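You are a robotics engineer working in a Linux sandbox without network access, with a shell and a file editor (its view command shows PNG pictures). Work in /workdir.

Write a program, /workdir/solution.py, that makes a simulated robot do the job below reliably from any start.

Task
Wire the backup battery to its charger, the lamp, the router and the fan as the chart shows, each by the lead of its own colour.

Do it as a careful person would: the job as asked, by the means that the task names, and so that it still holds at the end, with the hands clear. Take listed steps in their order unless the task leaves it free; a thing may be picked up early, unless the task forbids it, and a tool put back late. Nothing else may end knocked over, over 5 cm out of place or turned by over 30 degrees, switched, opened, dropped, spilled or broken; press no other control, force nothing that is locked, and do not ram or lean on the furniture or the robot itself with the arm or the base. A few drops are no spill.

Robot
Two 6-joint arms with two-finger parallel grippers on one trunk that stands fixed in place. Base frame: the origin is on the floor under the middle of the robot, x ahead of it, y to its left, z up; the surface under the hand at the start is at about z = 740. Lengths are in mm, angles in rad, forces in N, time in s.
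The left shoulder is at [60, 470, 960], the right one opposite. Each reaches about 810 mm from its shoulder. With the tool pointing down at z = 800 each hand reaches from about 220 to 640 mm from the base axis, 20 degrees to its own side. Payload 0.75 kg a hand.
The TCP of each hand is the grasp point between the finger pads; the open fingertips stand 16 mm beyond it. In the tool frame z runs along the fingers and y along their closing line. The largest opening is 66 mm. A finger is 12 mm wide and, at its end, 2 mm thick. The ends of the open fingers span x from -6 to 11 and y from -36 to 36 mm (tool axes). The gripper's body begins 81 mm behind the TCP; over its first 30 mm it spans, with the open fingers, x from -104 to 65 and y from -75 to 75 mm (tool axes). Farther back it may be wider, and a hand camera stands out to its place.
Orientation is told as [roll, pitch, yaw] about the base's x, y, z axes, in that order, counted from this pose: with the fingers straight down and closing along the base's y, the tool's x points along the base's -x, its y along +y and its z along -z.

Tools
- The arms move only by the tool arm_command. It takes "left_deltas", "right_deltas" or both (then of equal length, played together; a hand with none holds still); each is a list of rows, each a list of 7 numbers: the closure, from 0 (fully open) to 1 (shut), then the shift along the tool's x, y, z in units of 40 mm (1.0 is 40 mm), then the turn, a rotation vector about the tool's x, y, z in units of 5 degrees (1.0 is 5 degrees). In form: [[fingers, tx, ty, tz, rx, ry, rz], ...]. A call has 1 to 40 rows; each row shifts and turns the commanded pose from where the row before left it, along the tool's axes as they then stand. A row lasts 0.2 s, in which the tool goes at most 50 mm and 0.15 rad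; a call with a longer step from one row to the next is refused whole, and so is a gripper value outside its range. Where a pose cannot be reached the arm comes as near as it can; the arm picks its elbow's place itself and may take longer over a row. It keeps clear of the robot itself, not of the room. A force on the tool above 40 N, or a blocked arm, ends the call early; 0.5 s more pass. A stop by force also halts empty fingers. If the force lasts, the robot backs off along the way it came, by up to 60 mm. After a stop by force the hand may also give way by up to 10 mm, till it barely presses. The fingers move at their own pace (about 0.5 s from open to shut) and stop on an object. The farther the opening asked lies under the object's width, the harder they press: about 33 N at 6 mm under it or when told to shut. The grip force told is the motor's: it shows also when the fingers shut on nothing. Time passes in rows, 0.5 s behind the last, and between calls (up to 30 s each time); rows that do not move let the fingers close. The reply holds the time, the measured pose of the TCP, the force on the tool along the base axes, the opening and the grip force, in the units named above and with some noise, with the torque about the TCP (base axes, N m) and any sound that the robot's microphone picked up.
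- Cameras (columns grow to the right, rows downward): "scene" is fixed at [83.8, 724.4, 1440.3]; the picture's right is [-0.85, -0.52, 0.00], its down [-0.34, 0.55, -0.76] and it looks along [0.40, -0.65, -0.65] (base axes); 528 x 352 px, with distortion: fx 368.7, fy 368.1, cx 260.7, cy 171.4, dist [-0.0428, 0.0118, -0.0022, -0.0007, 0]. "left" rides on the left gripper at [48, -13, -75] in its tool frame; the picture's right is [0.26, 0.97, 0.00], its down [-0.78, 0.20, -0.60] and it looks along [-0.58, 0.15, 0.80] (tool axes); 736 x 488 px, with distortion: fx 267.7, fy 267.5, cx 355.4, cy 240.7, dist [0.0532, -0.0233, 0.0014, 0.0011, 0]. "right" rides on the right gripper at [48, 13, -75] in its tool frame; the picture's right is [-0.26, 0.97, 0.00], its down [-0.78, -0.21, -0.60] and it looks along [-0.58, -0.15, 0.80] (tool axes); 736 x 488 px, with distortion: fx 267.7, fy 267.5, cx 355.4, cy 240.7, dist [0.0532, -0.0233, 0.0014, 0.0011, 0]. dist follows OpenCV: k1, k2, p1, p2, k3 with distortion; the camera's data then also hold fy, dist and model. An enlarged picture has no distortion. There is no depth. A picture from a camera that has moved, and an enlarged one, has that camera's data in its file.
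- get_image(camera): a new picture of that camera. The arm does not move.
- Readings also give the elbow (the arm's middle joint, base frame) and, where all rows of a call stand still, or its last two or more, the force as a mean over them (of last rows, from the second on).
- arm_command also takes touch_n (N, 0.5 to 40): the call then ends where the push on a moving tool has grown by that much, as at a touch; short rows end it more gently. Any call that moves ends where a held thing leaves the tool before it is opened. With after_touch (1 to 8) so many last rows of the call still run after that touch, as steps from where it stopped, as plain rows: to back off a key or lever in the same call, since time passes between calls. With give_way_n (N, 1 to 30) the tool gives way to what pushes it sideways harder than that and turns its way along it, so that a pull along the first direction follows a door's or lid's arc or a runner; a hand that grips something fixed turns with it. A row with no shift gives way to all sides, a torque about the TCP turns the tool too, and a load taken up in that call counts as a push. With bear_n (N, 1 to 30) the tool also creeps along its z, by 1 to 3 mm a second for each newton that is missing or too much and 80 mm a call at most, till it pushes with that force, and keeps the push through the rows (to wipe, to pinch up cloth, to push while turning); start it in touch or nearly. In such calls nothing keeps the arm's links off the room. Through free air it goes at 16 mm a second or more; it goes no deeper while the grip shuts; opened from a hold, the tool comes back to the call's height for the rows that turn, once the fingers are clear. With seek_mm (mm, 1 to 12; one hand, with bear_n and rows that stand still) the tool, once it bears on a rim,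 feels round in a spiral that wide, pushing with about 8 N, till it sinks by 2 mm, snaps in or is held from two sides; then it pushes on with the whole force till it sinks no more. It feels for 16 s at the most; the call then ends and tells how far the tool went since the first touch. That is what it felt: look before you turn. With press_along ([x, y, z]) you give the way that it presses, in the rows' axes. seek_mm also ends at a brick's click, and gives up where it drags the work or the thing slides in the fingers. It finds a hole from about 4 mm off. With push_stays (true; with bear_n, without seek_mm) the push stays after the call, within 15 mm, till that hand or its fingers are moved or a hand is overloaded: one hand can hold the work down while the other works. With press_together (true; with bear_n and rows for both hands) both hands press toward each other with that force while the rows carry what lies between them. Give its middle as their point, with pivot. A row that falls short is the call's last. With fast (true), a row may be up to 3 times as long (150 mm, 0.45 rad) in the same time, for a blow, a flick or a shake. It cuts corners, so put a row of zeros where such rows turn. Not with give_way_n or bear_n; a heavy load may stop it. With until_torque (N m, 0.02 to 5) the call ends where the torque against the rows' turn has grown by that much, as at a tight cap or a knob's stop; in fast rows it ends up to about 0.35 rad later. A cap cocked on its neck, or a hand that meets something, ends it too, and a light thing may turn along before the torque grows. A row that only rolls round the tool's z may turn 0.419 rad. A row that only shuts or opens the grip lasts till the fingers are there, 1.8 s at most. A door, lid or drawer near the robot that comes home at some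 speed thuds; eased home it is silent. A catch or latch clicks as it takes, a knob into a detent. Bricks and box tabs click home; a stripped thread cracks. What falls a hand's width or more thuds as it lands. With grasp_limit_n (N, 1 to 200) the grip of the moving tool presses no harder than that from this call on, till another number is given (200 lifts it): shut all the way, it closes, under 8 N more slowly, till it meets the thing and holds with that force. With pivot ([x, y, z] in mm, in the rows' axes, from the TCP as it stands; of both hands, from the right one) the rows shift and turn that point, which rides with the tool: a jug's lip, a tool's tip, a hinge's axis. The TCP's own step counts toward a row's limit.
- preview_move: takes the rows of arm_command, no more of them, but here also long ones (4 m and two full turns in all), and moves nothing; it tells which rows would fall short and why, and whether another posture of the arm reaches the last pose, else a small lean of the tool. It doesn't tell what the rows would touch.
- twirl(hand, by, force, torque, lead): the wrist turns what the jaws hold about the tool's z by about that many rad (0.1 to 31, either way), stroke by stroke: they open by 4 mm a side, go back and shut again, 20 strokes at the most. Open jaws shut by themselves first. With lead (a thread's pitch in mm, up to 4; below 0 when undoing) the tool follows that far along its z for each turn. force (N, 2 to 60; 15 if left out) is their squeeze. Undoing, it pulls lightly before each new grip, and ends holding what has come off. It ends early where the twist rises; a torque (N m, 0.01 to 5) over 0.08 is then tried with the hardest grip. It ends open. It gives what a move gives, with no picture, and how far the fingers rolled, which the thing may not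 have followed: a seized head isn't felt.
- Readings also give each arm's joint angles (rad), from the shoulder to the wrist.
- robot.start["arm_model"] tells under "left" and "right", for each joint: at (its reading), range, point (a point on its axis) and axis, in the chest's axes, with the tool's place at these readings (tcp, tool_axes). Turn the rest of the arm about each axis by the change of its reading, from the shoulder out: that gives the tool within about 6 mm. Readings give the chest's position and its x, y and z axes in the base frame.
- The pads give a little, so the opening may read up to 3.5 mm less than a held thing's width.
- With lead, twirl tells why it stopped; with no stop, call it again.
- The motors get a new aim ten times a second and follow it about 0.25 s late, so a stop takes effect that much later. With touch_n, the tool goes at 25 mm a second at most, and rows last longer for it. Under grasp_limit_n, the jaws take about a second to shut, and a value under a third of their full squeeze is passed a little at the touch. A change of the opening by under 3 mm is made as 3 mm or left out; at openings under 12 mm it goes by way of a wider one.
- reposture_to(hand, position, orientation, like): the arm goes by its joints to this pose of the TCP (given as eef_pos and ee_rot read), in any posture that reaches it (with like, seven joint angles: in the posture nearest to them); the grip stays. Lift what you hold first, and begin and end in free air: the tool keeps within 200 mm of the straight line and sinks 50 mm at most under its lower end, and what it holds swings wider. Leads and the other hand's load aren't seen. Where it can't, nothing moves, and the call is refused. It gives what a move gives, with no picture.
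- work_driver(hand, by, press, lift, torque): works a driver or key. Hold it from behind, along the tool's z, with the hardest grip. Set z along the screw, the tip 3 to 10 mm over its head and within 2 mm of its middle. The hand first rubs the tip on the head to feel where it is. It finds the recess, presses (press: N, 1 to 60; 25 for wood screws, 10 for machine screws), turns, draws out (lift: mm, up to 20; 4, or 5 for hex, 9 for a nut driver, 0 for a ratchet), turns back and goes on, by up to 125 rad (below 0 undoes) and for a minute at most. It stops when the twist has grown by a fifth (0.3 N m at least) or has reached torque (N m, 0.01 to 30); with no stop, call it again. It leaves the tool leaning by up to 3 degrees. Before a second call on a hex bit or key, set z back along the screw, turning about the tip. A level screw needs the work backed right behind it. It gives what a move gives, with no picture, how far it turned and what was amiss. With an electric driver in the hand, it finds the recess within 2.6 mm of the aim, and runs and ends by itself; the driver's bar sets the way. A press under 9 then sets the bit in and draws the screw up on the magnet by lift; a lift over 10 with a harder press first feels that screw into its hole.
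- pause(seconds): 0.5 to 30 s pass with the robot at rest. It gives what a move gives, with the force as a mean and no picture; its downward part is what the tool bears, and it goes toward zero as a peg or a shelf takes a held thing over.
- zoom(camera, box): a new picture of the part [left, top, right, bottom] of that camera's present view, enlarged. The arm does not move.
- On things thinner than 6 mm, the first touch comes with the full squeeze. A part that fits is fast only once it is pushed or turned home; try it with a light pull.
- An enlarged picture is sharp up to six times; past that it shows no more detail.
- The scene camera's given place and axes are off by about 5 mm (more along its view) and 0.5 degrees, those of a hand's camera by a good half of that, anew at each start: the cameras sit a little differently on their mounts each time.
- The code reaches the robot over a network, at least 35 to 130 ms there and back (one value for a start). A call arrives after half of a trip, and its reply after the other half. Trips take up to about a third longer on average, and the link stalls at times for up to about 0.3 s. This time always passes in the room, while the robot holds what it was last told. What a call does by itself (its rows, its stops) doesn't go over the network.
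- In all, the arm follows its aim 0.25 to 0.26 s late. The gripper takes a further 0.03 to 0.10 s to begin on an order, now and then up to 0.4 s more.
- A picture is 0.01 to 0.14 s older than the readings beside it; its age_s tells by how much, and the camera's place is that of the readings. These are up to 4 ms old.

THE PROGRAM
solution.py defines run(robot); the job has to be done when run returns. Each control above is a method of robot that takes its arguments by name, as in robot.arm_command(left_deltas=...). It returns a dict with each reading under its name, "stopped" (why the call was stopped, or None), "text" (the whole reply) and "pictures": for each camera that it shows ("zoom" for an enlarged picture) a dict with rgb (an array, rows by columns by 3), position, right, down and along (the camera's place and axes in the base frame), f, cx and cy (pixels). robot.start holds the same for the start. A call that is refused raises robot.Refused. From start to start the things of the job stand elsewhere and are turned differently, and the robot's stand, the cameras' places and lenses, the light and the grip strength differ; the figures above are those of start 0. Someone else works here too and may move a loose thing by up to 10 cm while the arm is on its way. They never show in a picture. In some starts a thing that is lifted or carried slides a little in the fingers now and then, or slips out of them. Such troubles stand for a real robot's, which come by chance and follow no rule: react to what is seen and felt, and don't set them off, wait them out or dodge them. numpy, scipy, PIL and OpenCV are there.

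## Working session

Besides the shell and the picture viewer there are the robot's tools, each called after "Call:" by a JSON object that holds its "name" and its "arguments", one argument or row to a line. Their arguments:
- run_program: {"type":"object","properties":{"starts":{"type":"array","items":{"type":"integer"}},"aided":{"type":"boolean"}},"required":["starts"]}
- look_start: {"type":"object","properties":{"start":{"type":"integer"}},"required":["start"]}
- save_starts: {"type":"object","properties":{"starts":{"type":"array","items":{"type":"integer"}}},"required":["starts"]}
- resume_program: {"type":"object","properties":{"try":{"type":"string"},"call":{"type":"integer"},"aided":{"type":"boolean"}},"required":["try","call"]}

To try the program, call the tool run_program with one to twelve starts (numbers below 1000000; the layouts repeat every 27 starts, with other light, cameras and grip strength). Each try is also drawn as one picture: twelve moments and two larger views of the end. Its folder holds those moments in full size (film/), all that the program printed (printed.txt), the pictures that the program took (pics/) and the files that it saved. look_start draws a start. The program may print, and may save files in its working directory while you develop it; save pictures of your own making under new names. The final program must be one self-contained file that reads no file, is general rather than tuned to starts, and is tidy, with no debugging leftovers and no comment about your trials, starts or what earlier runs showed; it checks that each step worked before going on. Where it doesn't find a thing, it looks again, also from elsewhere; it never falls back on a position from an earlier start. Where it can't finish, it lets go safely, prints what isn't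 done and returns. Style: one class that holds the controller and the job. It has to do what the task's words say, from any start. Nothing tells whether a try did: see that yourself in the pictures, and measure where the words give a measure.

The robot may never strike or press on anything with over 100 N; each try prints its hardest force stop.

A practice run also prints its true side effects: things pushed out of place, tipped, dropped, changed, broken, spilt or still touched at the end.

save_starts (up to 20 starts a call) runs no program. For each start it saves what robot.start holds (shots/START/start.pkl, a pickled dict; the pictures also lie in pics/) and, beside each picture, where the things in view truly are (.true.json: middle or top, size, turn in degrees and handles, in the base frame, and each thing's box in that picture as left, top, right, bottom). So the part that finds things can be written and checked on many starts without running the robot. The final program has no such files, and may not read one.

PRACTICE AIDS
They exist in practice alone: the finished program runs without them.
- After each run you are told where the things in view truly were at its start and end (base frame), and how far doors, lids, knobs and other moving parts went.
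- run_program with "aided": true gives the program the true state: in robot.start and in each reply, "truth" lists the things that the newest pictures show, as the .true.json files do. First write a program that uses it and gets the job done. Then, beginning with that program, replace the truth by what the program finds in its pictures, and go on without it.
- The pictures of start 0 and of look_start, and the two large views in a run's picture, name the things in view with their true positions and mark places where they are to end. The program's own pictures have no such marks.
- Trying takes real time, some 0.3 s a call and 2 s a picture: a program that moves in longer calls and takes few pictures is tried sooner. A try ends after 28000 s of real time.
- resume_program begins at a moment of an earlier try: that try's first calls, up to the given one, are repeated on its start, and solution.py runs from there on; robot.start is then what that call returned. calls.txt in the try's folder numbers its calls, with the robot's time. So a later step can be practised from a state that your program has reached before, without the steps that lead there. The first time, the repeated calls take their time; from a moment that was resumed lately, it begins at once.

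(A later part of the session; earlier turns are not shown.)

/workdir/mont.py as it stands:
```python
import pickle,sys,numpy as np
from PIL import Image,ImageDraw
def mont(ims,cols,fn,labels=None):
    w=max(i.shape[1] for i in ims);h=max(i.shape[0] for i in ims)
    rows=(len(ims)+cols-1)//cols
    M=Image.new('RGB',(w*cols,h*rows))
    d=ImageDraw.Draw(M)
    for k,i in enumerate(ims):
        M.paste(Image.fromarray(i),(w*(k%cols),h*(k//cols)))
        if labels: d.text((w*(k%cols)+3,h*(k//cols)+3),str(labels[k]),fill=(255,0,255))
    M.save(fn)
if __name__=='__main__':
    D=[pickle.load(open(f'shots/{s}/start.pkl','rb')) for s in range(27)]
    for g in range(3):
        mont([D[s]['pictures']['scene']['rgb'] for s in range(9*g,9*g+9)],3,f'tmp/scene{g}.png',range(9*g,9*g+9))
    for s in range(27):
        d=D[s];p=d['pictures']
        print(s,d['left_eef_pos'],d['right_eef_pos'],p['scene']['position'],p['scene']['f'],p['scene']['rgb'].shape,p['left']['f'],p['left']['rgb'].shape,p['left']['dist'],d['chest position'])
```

View /workdir/tmp/scene0.png

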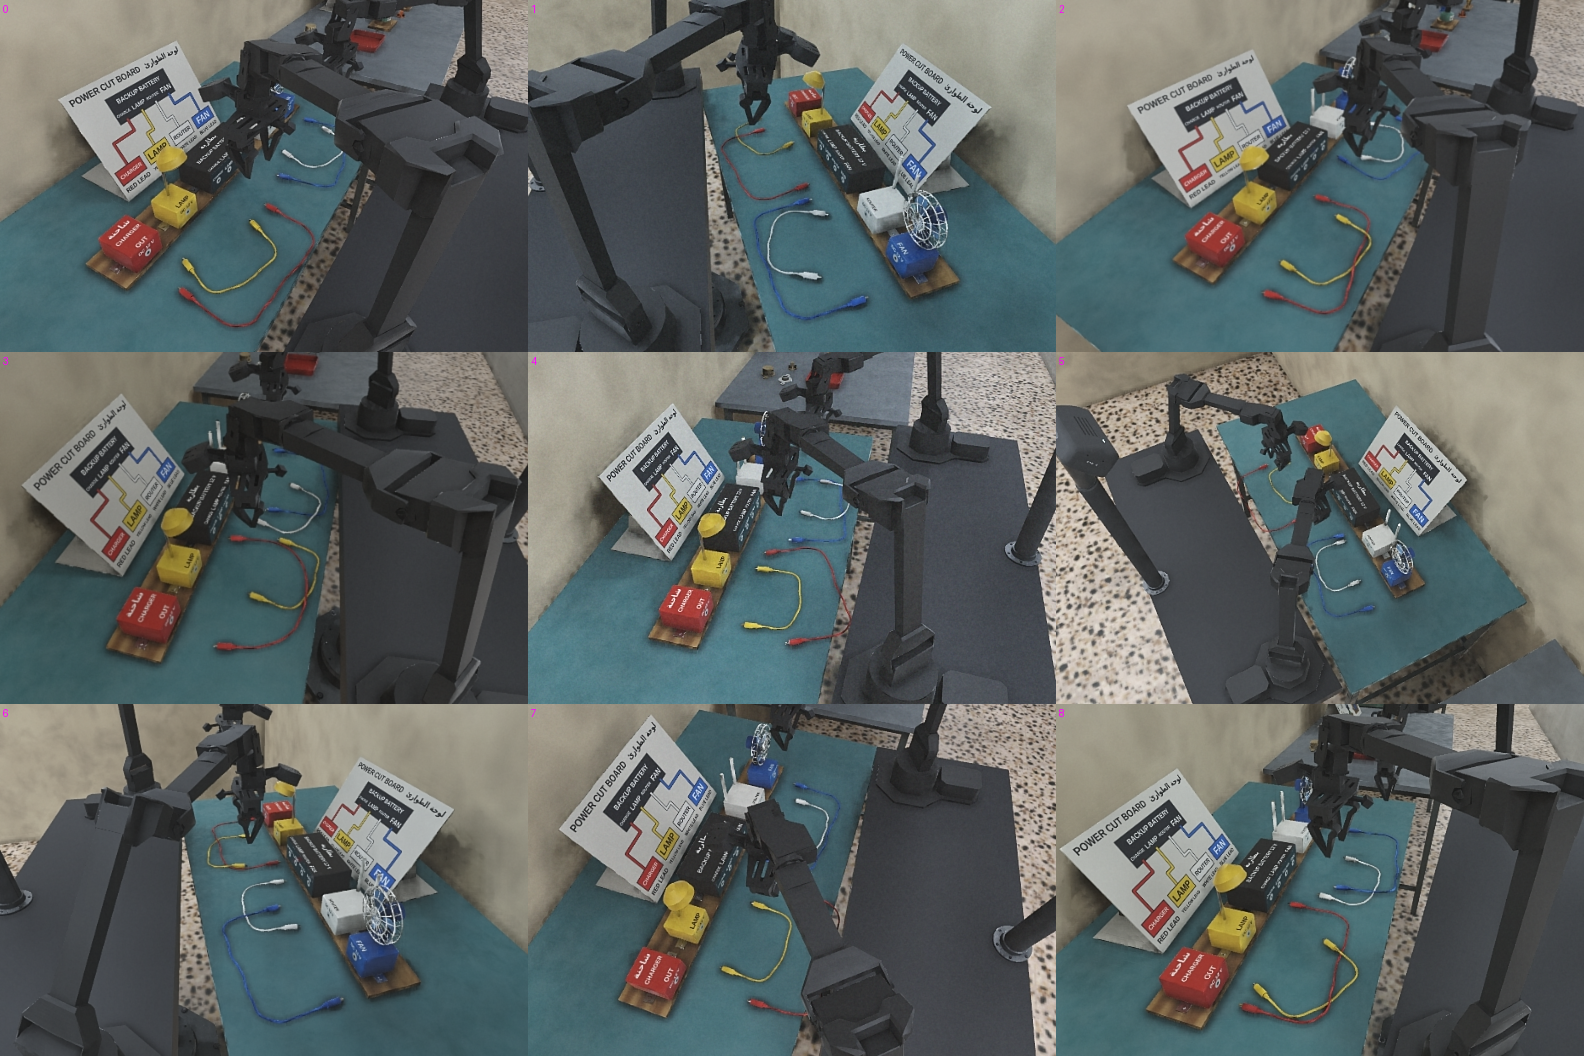

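View /workdir/tmp/scene1.png

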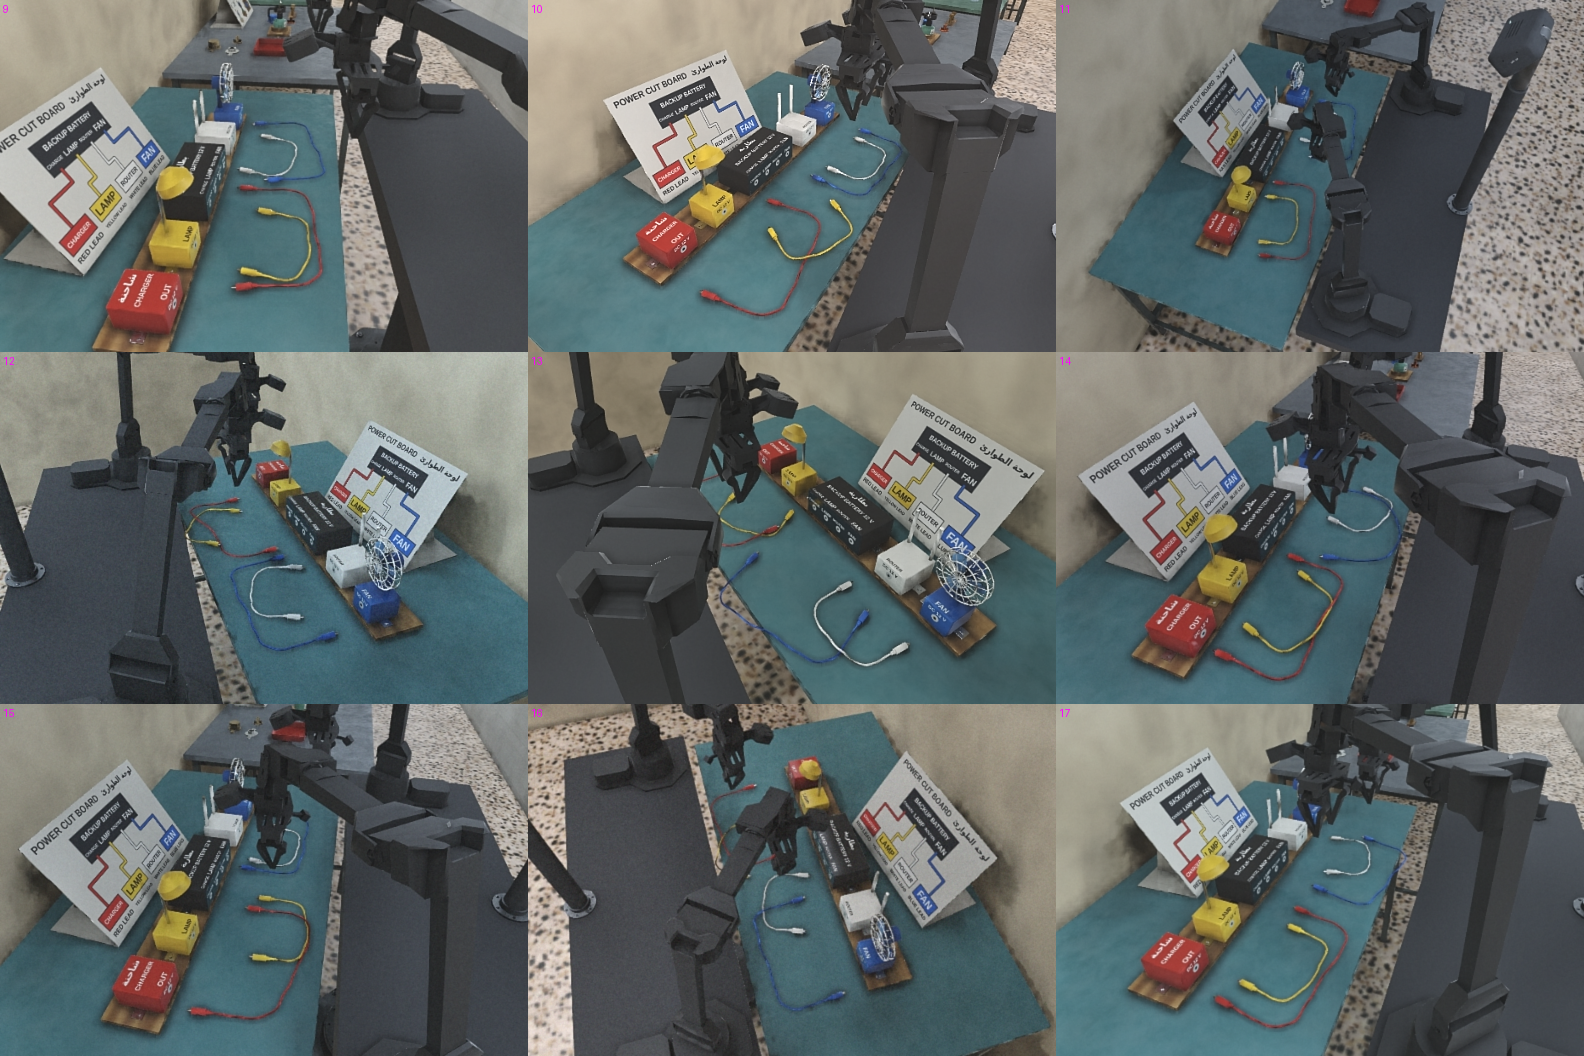

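View /workdir/tmp/scene2.png

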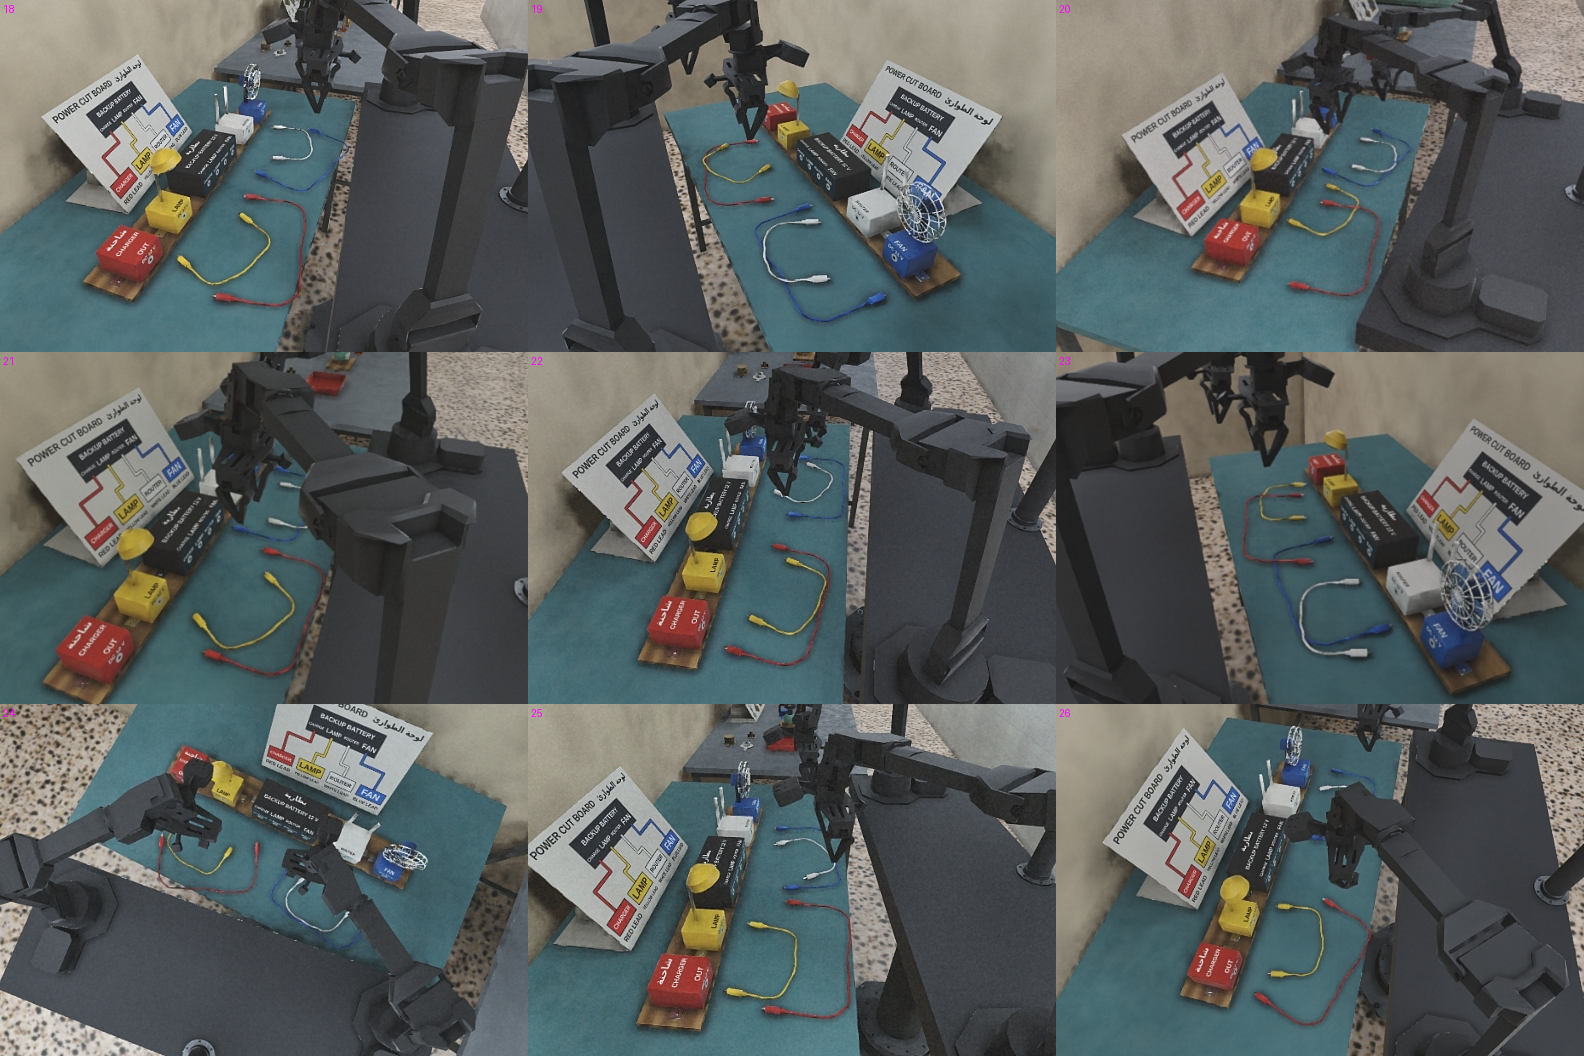

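```bash
cd /workdir; python3 -c "
import json
for s in range(27):
    T={}
    for c in ['scene','left','right']:
        for t in json.load(open(f'shots/{s}/pics/000_{c}.true.json'))['things']:
            T[(t['name'],tuple(t['centre']))]=t
    print(s,' '.join('%s(%d,%d,%d|%d)'%(t['name'][0],*t['centre'],t['yaw']) for k,t in sorted(T.items()) if 'plug' in t['name']), set(t['name'] for t in T.values() if 'plug' not in t['name'] and 'lead' not in t['name']))
"
```

```text
0 b(425,23,746|-78) b(492,-279,746|-77) r(393,147,746|-95) r(421,456,746|-95) w(417,-257,746|-105) w(467,-74,746|-105) y(398,220,746|-110) y(464,399,746|-110) set()
1 b(425,-115,746|-82) b(468,-422,746|-82) r(359,244,747|-75) r(436,-57,746|-76) w(387,-342,746|-111) w(456,-165,746|-112) y(356,316,746|-65) y(438,145,746|-64) set()
2 b(378,-385,746|-107) b(466,-88,746|-107) r(412,395,746|-81) r(449,89,746|-84) w(404,-129,746|-74) w(458,-311,746|-74) y(367,132,747|-100) y(420,317,746|-98) set()
3 b(362,-86,746|-87) b(379,-393,746|-96) r(414,347,746|-84) r(448,39,746|-84) w(306,-203,746|-114) w(391,-31,746|-113) y(316,32,746|-105) y(366,216,746|-105) set()
4 b(389,10,746|-72) b(472,-288,746|-74) r(296,351,746|-61) r(445,79,746|-61) w(375,-297,747|-91) w(394,-115,746|-96) y(413,336,746|-80) y(445,149,746|-80) set()
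5 b(408,-399,746|-104) b(468,-94,746|-106) r(356,352,746|-88) r(364,48,746|-89) w(417,-292,746|-93) w(456,-120,746|-100) y(450,322,746|-85) y(465,133,746|-85) set()
6 b(412,-17,747|-78) b(478,-320,746|-78) r(423,503,746|-83) r(456,195,746|-84) w(445,-94,746|-92) w(452,96,746|-92) y(351,197,747|-99) y(393,376,746|-100) set()
7 b(397,-456,746|-97) b(434,-149,746|-97) r(328,-55,746|-92) r(338,249,746|-92) w(379,-388,746|-97) w(403,-199,746|-97) y(406,2,746|-96) y(427,191,746|-97) {'wiring chart'}
8 b(405,23,746|-77) b(471,-279,746|-77) r(443,442,746|-84) r(488,135,746|-82) w(426,-116,746|-92) w(432,74,746|-92) y(359,228,747|-111) y(445,399,746|-112) set()
9 b(415,-185,746|-79) b(473,-490,746|-79) r(457,162,746|-80) r(481,-144,746|-91) w(445,-406,746|-104) w(490,-221,746|-104) y(429,-57,746|-100) y(451,126,746|-102) set()
10 b(355,-351,746|-98) b(400,-44,746|-98) r(450,410,746|-87) r(464,100,746|-85) w(353,-290,746|-96) w(375,-102,746|-97) y(314,38,746|-126) y(414,200,746|-127) set()
11 b(368,-87,746|-76) b(445,-387,746|-76) r(384,380,746|-76) r(457,79,746|-76) w(443,-154,746|-88) w(448,-344,746|-88) y(409,333,746|-75) y(458,149,746|-75) set()
12 b(421,26,746|-85) b(445,-282,746|-85) r(366,374,746|-82) r(411,67,746|-82) w(390,-205,746|-110) w(455,-26,746|-110) y(261,141,747|-121) y(359,303,746|-121) set()
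13 b(330,11,746|-62) b(477,-260,746|-63) r(397,392,746|-86) r(418,83,747|-86) w(489,-169,746|-87) w(503,-359,746|-89) y(374,267,746|-53) y(488,115,746|-53) set()
14 b(372,24,746|-75) b(452,-275,746|-75) r(451,58,746|-94) r(471,362,746|-92) w(360,-304,746|-106) w(411,-121,746|-106) y(405,106,746|-112) y(451,288,746|-108) set()
15 b(448,-120,746|-90) r(394,34,746|-87) r(445,335,746|-85) w(413,-345,746|-97) w(432,-157,746|-99) y(351,181,746|-85) y(373,-8,746|-86) set()
16 b(390,-107,746|-87) b(406,-416,746|-87) r(359,376,746|-85) r(378,66,746|-83) w(361,-204,746|-112) w(431,-27,746|-112) y(256,25,746|-121) y(354,188,746|-121) set()
17 b(387,-251,746|-100) b(439,54,746|-100) r(447,155,746|-96) r(479,464,746|-96) w(433,-30,746|-74) w(486,-212,746|-74) y(435,221,746|-96) y(456,410,746|-96) set()
18 b(323,-332,746|-110) b(430,-41,746|-110) r(387,371,746|-83) r(427,64,746|-83) w(403,-133,746|-76) w(448,-317,746|-76) y(416,145,746|-117) y(503,314,746|-117) set()
19 b(473,-79,746|-85) b(494,-388,746|-86) r(391,-12,746|-105) r(447,292,746|-103) w(411,-301,747|-107) w(469,-136,746|-112) y(351,293,747|-61) y(439,128,746|-61) set()
20 b(432,-252,746|-106) b(480,53,746|-98) r(354,501,746|-78) r(416,198,747|-79) w(408,-6,747|-85) w(446,-174,746|-74) y(438,124,746|-97) y(460,312,746|-97) set()
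21 b(429,-416,746|-95) b(448,-108,746|-93) r(348,-52,746|-93) r(365,258,746|-93) w(371,-164,747|-95) w(390,-339,746|-86) y(320,33,746|-124) y(426,192,746|-124) {'wiring chart'}
22 b(393,-9,746|-85) b(418,-318,746|-85) r(407,127,746|-95) r(437,435,746|-95) w(380,-274,746|-114) w(458,-101,746|-114) y(362,172,746|-104) y(410,356,746|-105) set()
23 b(476,-15,746|-90) b(479,-325,746|-93) r(400,-80,747|-113) r(476,219,746|-110) w(413,-362,746|-110) w(478,-183,746|-109) y(442,100,746|-108) y(501,281,746|-108) set()
24 b(330,-366,746|-112) b(416,-69,746|-103) r(328,352,746|-74) r(412,54,746|-74) w(320,-288,746|-111) w(368,-115,746|-116) y(368,136,746|-105) y(419,319,746|-105) set()
25 b(410,-56,746|-84) b(442,-364,746|-84) r(405,3,746|-98) r(451,309,746|-98) w(353,-106,746|-63) w(440,-275,746|-63) y(496,83,746|-100) y(530,270,746|-100) set()
26 b(424,-435,746|-94) b(444,-126,746|-94) r(357,93,746|-112) r(473,380,746|-112) w(375,-170,746|-66) w(451,-344,746|-66) y(452,315,746|-81) y(480,127,746|-81) set()
```

```bash
cd /workdir; python3 -c "
from mont import *
D=[pickle.load(open(f'shots/{s}/start.pkl','rb')) for s in [1,2,3]]
mont([d['pictures'][c]['rgb'][::-1,::-1].copy() for d in D for c in ['left','right']],2,'tmp/h.png')
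"; cat shots/7/pics/*.true.json | python3 -c "
import sys,re
s=sys.stdin.read()
i=s.find('wiring'); print(s[i-10:i+400])"
```

```text
{"name": "wiring chart", "centre": [760.0, -152.0, 873.0], "size": [420.0, 193.0, 265.0], "yaw": -93.0, "tilt": 0, "foot_top_z": [740.0, 1005.0], "box": [21, 277, 317, 539]}]}{"time_s": 0.0, "things": [{"name": "red lead", "centre": [221.0, 100.0, 726.0], "corners": [[305.0, -55.0, 746.0], [315.0, 250.0, 746.0], [210.0, 236.0, 737.0], [200.0, -35.0, 740.0]], "top_z": 746.0}, {"name": "red plug", "centre": [
```

View /workdir/tmp/h.png

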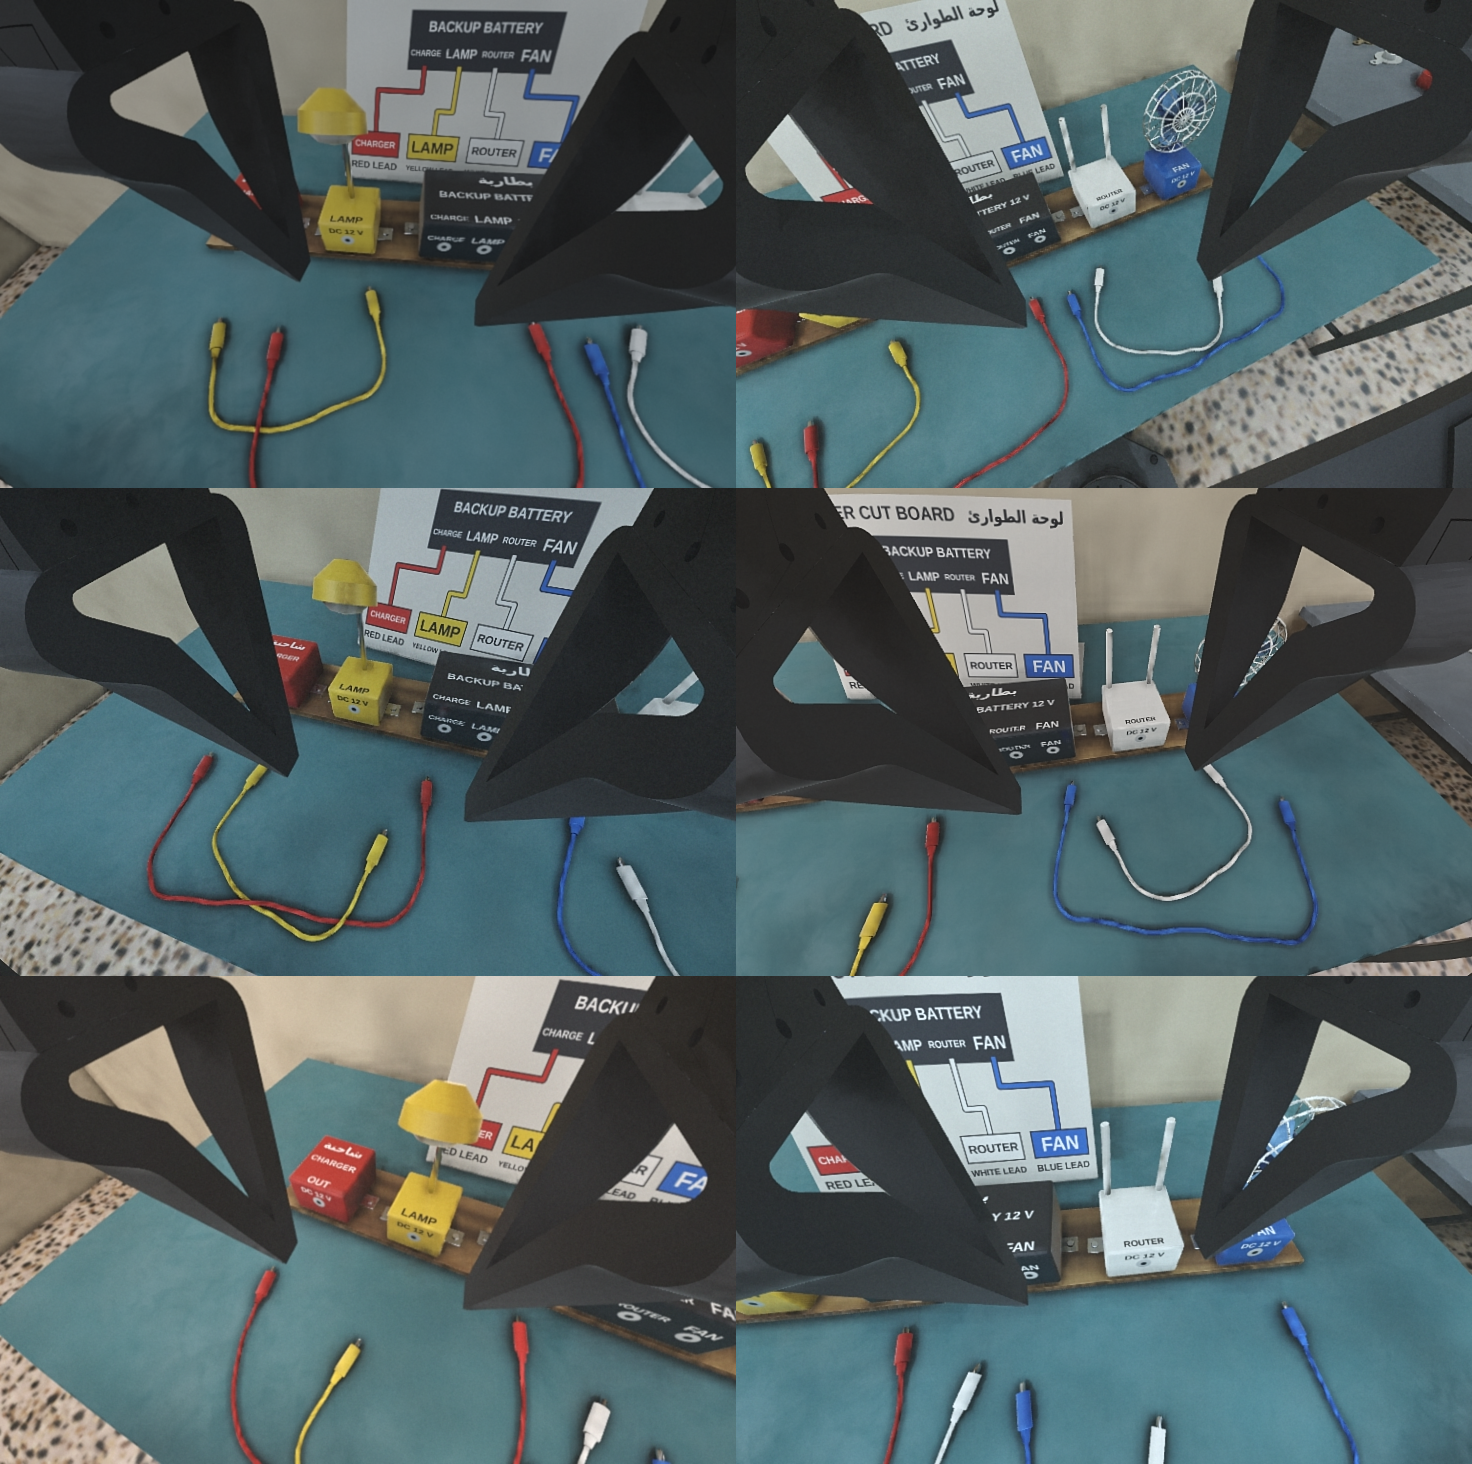

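```bash
cd /workdir; cat > geo.py <<'E'
import numpy as np, cv2, pickle
from scipy.spatial.transform import Rotation as Rot
R0=np.diag([-1.,1,-1])
def camR(p): 
    R=np.array([p['right'],p['down'],p['along']]).T
    return Rot.from_matrix(R).as_matrix()
def K(p): return np.array([[p['f'],0,p['cx']],[0,p.get('fy',p['f']),p['cy']],[0,0,1.]])
def ray(p,uv):
    d=np.array(p.get('dist',np.zeros(5)),float)
    n=cv2.undistortPoints(np.array(uv,float).reshape(-1,1,2),K(p),d).reshape(-1,2)
    v=np.c_[n,np.ones(len(n))]@camR(p).T
    return v/np.linalg.norm(v,axis=1,keepdims=True)
def proj(p,X):
    d=np.array(p.get('dist',np.zeros(5)),float)
    Y=(np.array(X,float).reshape(-1,3)-p['position'])@camR(p)
    return cv2.projectPoints(Y,np.zeros(3),np.zeros(3),K(p),d)[0].reshape(-1,2)
def tri(obs):
    A=np.zeros((3,3));b=np.zeros(3)
    for p,uv in obs:
        v=ray(p,uv)[0];M=np.eye(3)-np.outer(v,v);A+=M;b+=M@p['position']
    return np.linalg.solve(A,b)
E
python3 -c "
from geo import *
d=pickle.load(open('shots/0/start.pkl','rb'));P=d['pictures']
print(tri([(P['left'],(318,241)),(P['scene'],(191,213))]))
print(tri([(P['left'],(413,253)),(P['scene'],(146,254))]))
for c,uv in [('left',(318,241)),('left',(413,253)),('right',(366,271)),('right',(283,289)),('right',(465,252))]:
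    v=ray(P[c],uv)[0];o=P[c]['position'];print(o+v*(780-o[2])/v[2])
"
```

```text
[558.08554294 279.35338472 761.77439956]
[552.20988098 432.80305469 763.55296052]
[537.58365894 278.96977247 780.        ]
[524.39243082 421.0661094  780.        ]
[ 560.58896578 -120.35288262  780.        ]
[ 565.01860348 -253.42356747  780.        ]
[559.42326112  18.78047439 780.        ]
```

```bash
cd /workdir; cat > solution.py <<'E'
import numpy as np, pickle, os, time
from scipy.spatial.transform import Rotation as Rot
R0=np.diag([-1.,1,-1])
def rot(rpy): return Rot.from_euler('xyz',rpy).as_matrix()@R0
def run(robot):
    print(os.getcwd(), os.listdir('.'))
    log=[]
    st={'r':robot.start}
    cmd={h:(np.array(robot.start[h+'_eef_pos']),rot(robot.start[h+'_ee_rot'])) for h in('left','right')}
    def rec(tag,r):
        log.append((tag,r)); st['r']=r; return r
    def go(h,p,rpy,g=0,step=30,hold=2,**k):
        p0,Ra=cmd[h];R1=rot(rpy);p=np.array(p,float)
        rv=Rot.from_matrix(Ra.T@R1).as_rotvec()
        n=int(max(1,np.ceil(np.linalg.norm(p-p0)/step),np.ceil(np.linalg.norm(rv)/0.12)))
        rows=[]
        for i in range(n):
            Ri=Ra@Rot.from_rotvec(rv*i/n).as_matrix()
            rows.append([g,*(Ri.T@(p-p0)/n/40),*(np.degrees(rv)/n/5)])
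        rows+=[[g,0,0,0,0,0,0]]*hold
        r=rec('go',robot.arm_command(**{h+'_deltas':[[float(x) for x in w] for w in rows]},**k))
        cmd[h]=(p,R1)
        print(h,p,np.round(rpy,3),'->',r[h+'_eef_pos'],r[h+'_ee_rot'],r[h+'_wrist_force'],r[h+'_opening'],r['stopped'],r['t'],list(r['pictures']))
        return r
    r=go('left',[430,130,850],[0,-0.5,0])
    print(r['text'])
    r=rec('img',robot.get_image(camera='left')); print(r['text'])
    go('left',[480,130,790],[0,-0.5,0])
    rec('img',robot.get_image(camera='left'))
    r=rec('zoom',robot.zoom(camera='left',box=[250,120,470,300])); print(r['text'],{a:(b if a!='rgb' else b.shape) for a,b in r['pictures']['zoom'].items()})
    go('left',[480,130,790],[0,-0.5,0],g=0.8,hold=4)
    rec('img',robot.get_image(camera='left'))
    go('left',[480,280,790],[0,-0.5,0],g=0.8)
    rec('img',robot.get_image(camera='left'))
    go('left',[480,420,790],[0,-0.5,0],g=0.8)
    rec('img',robot.get_image(camera='left'))
    go('left',[400,147,790],[0,-0.5,0],g=0.5)
    rec('img',robot.get_image(camera='left'))
    rec('zoom',robot.zoom(camera='left',box=[250,150,470,400]))
    go('left',[350,300,950],[0,-0.5,0],g=1)
    rec('img',robot.get_image(camera='left'))
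    go('right',[430,0,850],[0,-0.5,0],g=1)
    rec('img',robot.get_image(camera='right'))
    go('right',[480,0,790],[0,-0.5,0],g=0.8)
    rec('img',robot.get_image(camera='right'))
    go('right',[480,-120,790],[0,-0.5,0],g=0.8)
    rec('img',robot.get_image(camera='right'))
    go('right',[480,-250,790],[0,-0.5,0],g=0.8)
    rec('img',robot.get_image(camera='right'))
    rec('img',robot.get_image(camera='scene'))
    pickle.dump(log,open('log.pkl','wb'))
E
```

```text
(no output)
```

Call:
{"name": "run_program", "arguments": {
  "starts": [0],
  "aided": true
}}

```text
start 0: the program ran to its end; ended at 25 s after 25 calls; force stops 0; side effects: none; picture: runs/004_start0/film.png
truly, at the start (base frame, mm): red lead middle [292.0, 312.0, 742.0]; red plug middle [421.0, 456.0, 746.0], turned -95.0 degrees; red plug middle [393.0, 147.0, 746.0], turned -95.0 degrees; yellow lead middle [353.0, 338.0, 743.0]; yellow plug middle [464.0, 399.0, 746.0], turned -110.0 degrees; yellow plug middle [398.0, 220.0, 746.0], turned -110.0 degrees; white lead middle [362.0, -144.0, 743.0]; white plug middle [417.0, -257.0, 746.0], turned -105.0 degrees; white plug middle [467.0, -74.0, 746.0], turned -105.0 degrees; blue lead middle [345.0, -153.0, 742.0]; blue plug middle [492.0, -279.0, 746.0], turned -77.0 degrees; blue plug middle [425.0, 23.0, 746.0], turned -78.0 degrees
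truly, at the end (base frame, mm): red lead middle [292.0, 312.0, 742.0]; red plug middle [421.0, 456.0, 746.0], turned -95.0 degrees; red plug middle [393.0, 147.0, 746.0], turned -95.0 degrees; yellow lead middle [353.0, 338.0, 743.0]; yellow plug middle [464.0, 399.0, 746.0], turned -110.0 degrees; yellow plug middle [398.0, 220.0, 746.0], turned -110.0 degrees; white lead middle [362.0, -144.0, 743.0]; white plug middle [417.0, -257.0, 746.0], turned -105.0 degrees; blue lead middle [345.0, -153.0, 742.0]; blue plug middle [492.0, -279.0, 746.0], turned -77.0 degrees; blue plug middle [425.0, 23.0, 746.0], turned -78.0 degrees
nted.txt', 'pics']
left [430. 130. 850.] [ 0.  -0.5  0. ] -> [429.4, 133.4, 852.3] [0.009, -0.497, -0.002] [-6.7, 9.5, 1.7] 65.9 None 2.6 []
t: 2.6
left_eef_pos: [429.4, 133.4, 852.3]
left_ee_rot: [0.009, -0.497, -0.002]
left_wrist_force: [-6.7, 9.5, 1.7]
left_mean force: [-6.66, 8.86, 1.87]
left_wrist_torque: [0.19, 0.11, 0.17]
left_opening: 65.9
left_finger_force: 0.2
left_joint angles: [0.89, 0.473, 0.0, 1.71, -0.599, 0.728, 1.297]
left_elbow: [178.8, 322.8, 1200.0]
right_eef_pos: [346.1, -76.8, 993.7]
right_ee_rot: [-0.011, 0.005, -0.002]
right_wrist_force: [3.1, 3.3, 1.6]
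right_mean force: [2.4, 3.5, 2.08]
right_wrist_torque: [-0.17, 0.21, 0.0]
right_opening: 65.9
right_finger_force: 0.0
right_joint angles: [0.942, 0.469, 0.0, 1.126, -0.002, 1.559, 0.944]
right_elbow: [170.9, -317.1, 1201.1]
left joints allow a turn about the tool's z of: [4.363, -1.745]
chest position: [0.0, 0.1, 959.9]
chest axes: [[1.0, 0.0, 0.0], [0.0, 1.0, 0.0], [0.0, 0.0, 1.0]]
taken
left [480. 130. 790.] [ 0.  -0.5  0. ] -> [477.7, 132.0, 791.6] [0.006, -0.498, 0.0] [-9.1, 8.2, 3.6] 65.9 None 4.3 []
2.72 times; it has an f, cx and cy of its own {'position': array([398.5, 120. , 834.1]), 'right': array([-0.2265,  0.967 , -0.1165]), 'down': array([0.3975, 0.2009, 0.8953]), 'along': array([ 0.8892,  0.1565, -0.4299]), 'f': 727.6, 'cx': 356.1, 'cy': 325.7, 'age_s': 0.119, 'rgb': (486, 736, 3)}
left [480. 130. 790.] [ 0.  -0.5  0. ] -> [478.8, 131.2, 791.6] [0.003, -0.499, 0.0] [-7.9, 9.6, 3.1] 13.7 None 6.3 []
left [480. 280. 790.] [ 0.  -0.5  0. ] -> [477.1, 279.7, 779.3] [0.014, -0.48, 0.0] [9.4, -6.8, -6.8] 13.7 None 8.4 []
left [480. 420. 790.] [ 0.  -0.5  0. ] -> [478.1, 418.2, 781.1] [0.002, -0.476, 0.002] [9.5, -3.0, -7.5] 13.7 None 10.5 []
left [400. 147. 790.] [ 0.  -0.5  0. ] -> [401.8, 149.9, 792.7] [0.0, -0.505, -0.002] [-6.0, 9.3, 2.9] 32.6 None 13.6 []
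left [350. 300. 950.] [ 0.  -0.5  0. ] -> [351.7, 298.1, 946.8] [0.005, -0.498, -0.005] [7.9, -7.4, -1.9] 0.0 None 16.4 []
right [430.   0. 850.] [ 0.  -0.5  0. ] -> [429.9, -2.2, 854.7] [0.0, -0.499, -0.003] [-7.1, -13.2, 1.6] 0.0 None 18.9 []
right [480.   0. 790.] [ 0.  -0.5  0. ] -> [478.4, 1.3, 794.8] [0.005, -0.505, -0.007] [-9.9, -15.0, 2.9] 12.9 None 20.6 []
right [ 480. -120.  790.] [ 0.  -0.5  0. ] -> [475.4, -120.6, 775.4] [-0.021, -0.478, 0.011] [9.1, 10.6, -5.9] 12.9 None 22.5 []
right [ 480. -250.  790.] [ 0.  -0.5  0. ] -> [476.2, -247.5, 778.7] [-0.005, -0.478, -0.002] [8.9, 7.1, -6.0] 12.9 None 24.6 []
```

```bash
cd /workdir; ls -R runs/004_start0; head -c 600 runs/004_start0/printed.txt; cat runs/004_start0/calls.txt | cut -c1-200; python3 -c "
from mont import *
L=pickle.load(open('runs/004_start0/log.pkl','rb'))
ims=[p['rgb'][::-1,::-1].copy() for t,r in L for c,p in r['pictures'].items()]
mont(ims[:6],2,'tmp/a.png');mont(ims[6:12],2,'tmp/b.png');mont(ims[12:],2,'tmp/c.png')
print(L[1][1].keys())
"
```

```text
runs/004_start0:
calls.txt
film
film.png
log.pkl
pics
printed.txt
solution.py

runs/004_start0/film:
00_0s.png
01_6s.png
02_6s.png
03_14s.png
04_14s.png
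05_19s.png
06_19s.png
07_25s.png
08_25s.png
09_25s.png
10_25s.png
11_25s.png

runs/004_start0/pics:
000_left.json
000_left.png
000_right.json
000_right.png
000_scene.json
000_scene.png
002_left.json
002_left.png
004_left.json
004_left.png
005_zoom.json
005_zoom.png
008_left.json
008_left.png
010_left.json
010_left.png
012_left.json
012_left.png
015_left.json
015_left.png
016_zoom.json
016_zoom.png
018_left.json
018_left.png
021_right.json
021_right.png
023_right.json
023_right.png
025_right.json
025_right.png
028_right.json
028_right.png
029_scene.json
029_scene.png
/workdir/runs/004_start0 ['.link', 'solution.py', 'printed.txt', 'pics']
left [430. 130. 850.] [ 0.  -0.5  0. ] -> [429.4, 133.4, 852.3] [0.009, -0.497, -0.002] [-6.7, 9.5, 1.7] 65.9 None 2.6 []
t: 2.6
left_eef_pos: [429.4, 133.4, 852.3]
left_ee_rot: [0.009, -0.497, -0.002]
left_wrist_force: [-6.7, 9.5, 1.7]
left_mean force: [-6.66, 8.86, 1.87]
left_wrist_torque: [0.19, 0.11, 0.17]
left_opening: 65.9
left_finger_force: 0.2
left_joint angles: [0.89, 0.473, 0.0, 1.71, -0.599, 0.728, 1.297]
left_elbow: [178.8, 322.8, 1200.0]
right_eef_pos: [346.1, -76.8, 993.7]
right_ee_rot: [-0.011, 0.005, -0.001 2.6 s arm_command
2 2.7 s get_image
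3 4.3 s arm_command
4 4.4 s get_image
5 4.5 s zoom
6 6.3 s arm_command
7 6.4 s get_image
8 8.4 s arm_command
9 8.5 s get_image
10 10.5 s arm_command
11 10.6 s get_image
12 13.6 s arm_command
13 13.7 s get_image
14 13.8 s zoom
15 16.4 s arm_command
16 16.5 s get_image
17 18.9 s arm_command
18 19.0 s get_image
19 20.6 s arm_command
20 20.7 s get_image
21 22.5 s arm_command
22 22.6 s get_image
23 24.6 s arm_command
24 24.7 s get_image
25 24.8 s get_image
dict_keys(['stopped', 'text', 'taken', 'truth', 'pictures'])
```

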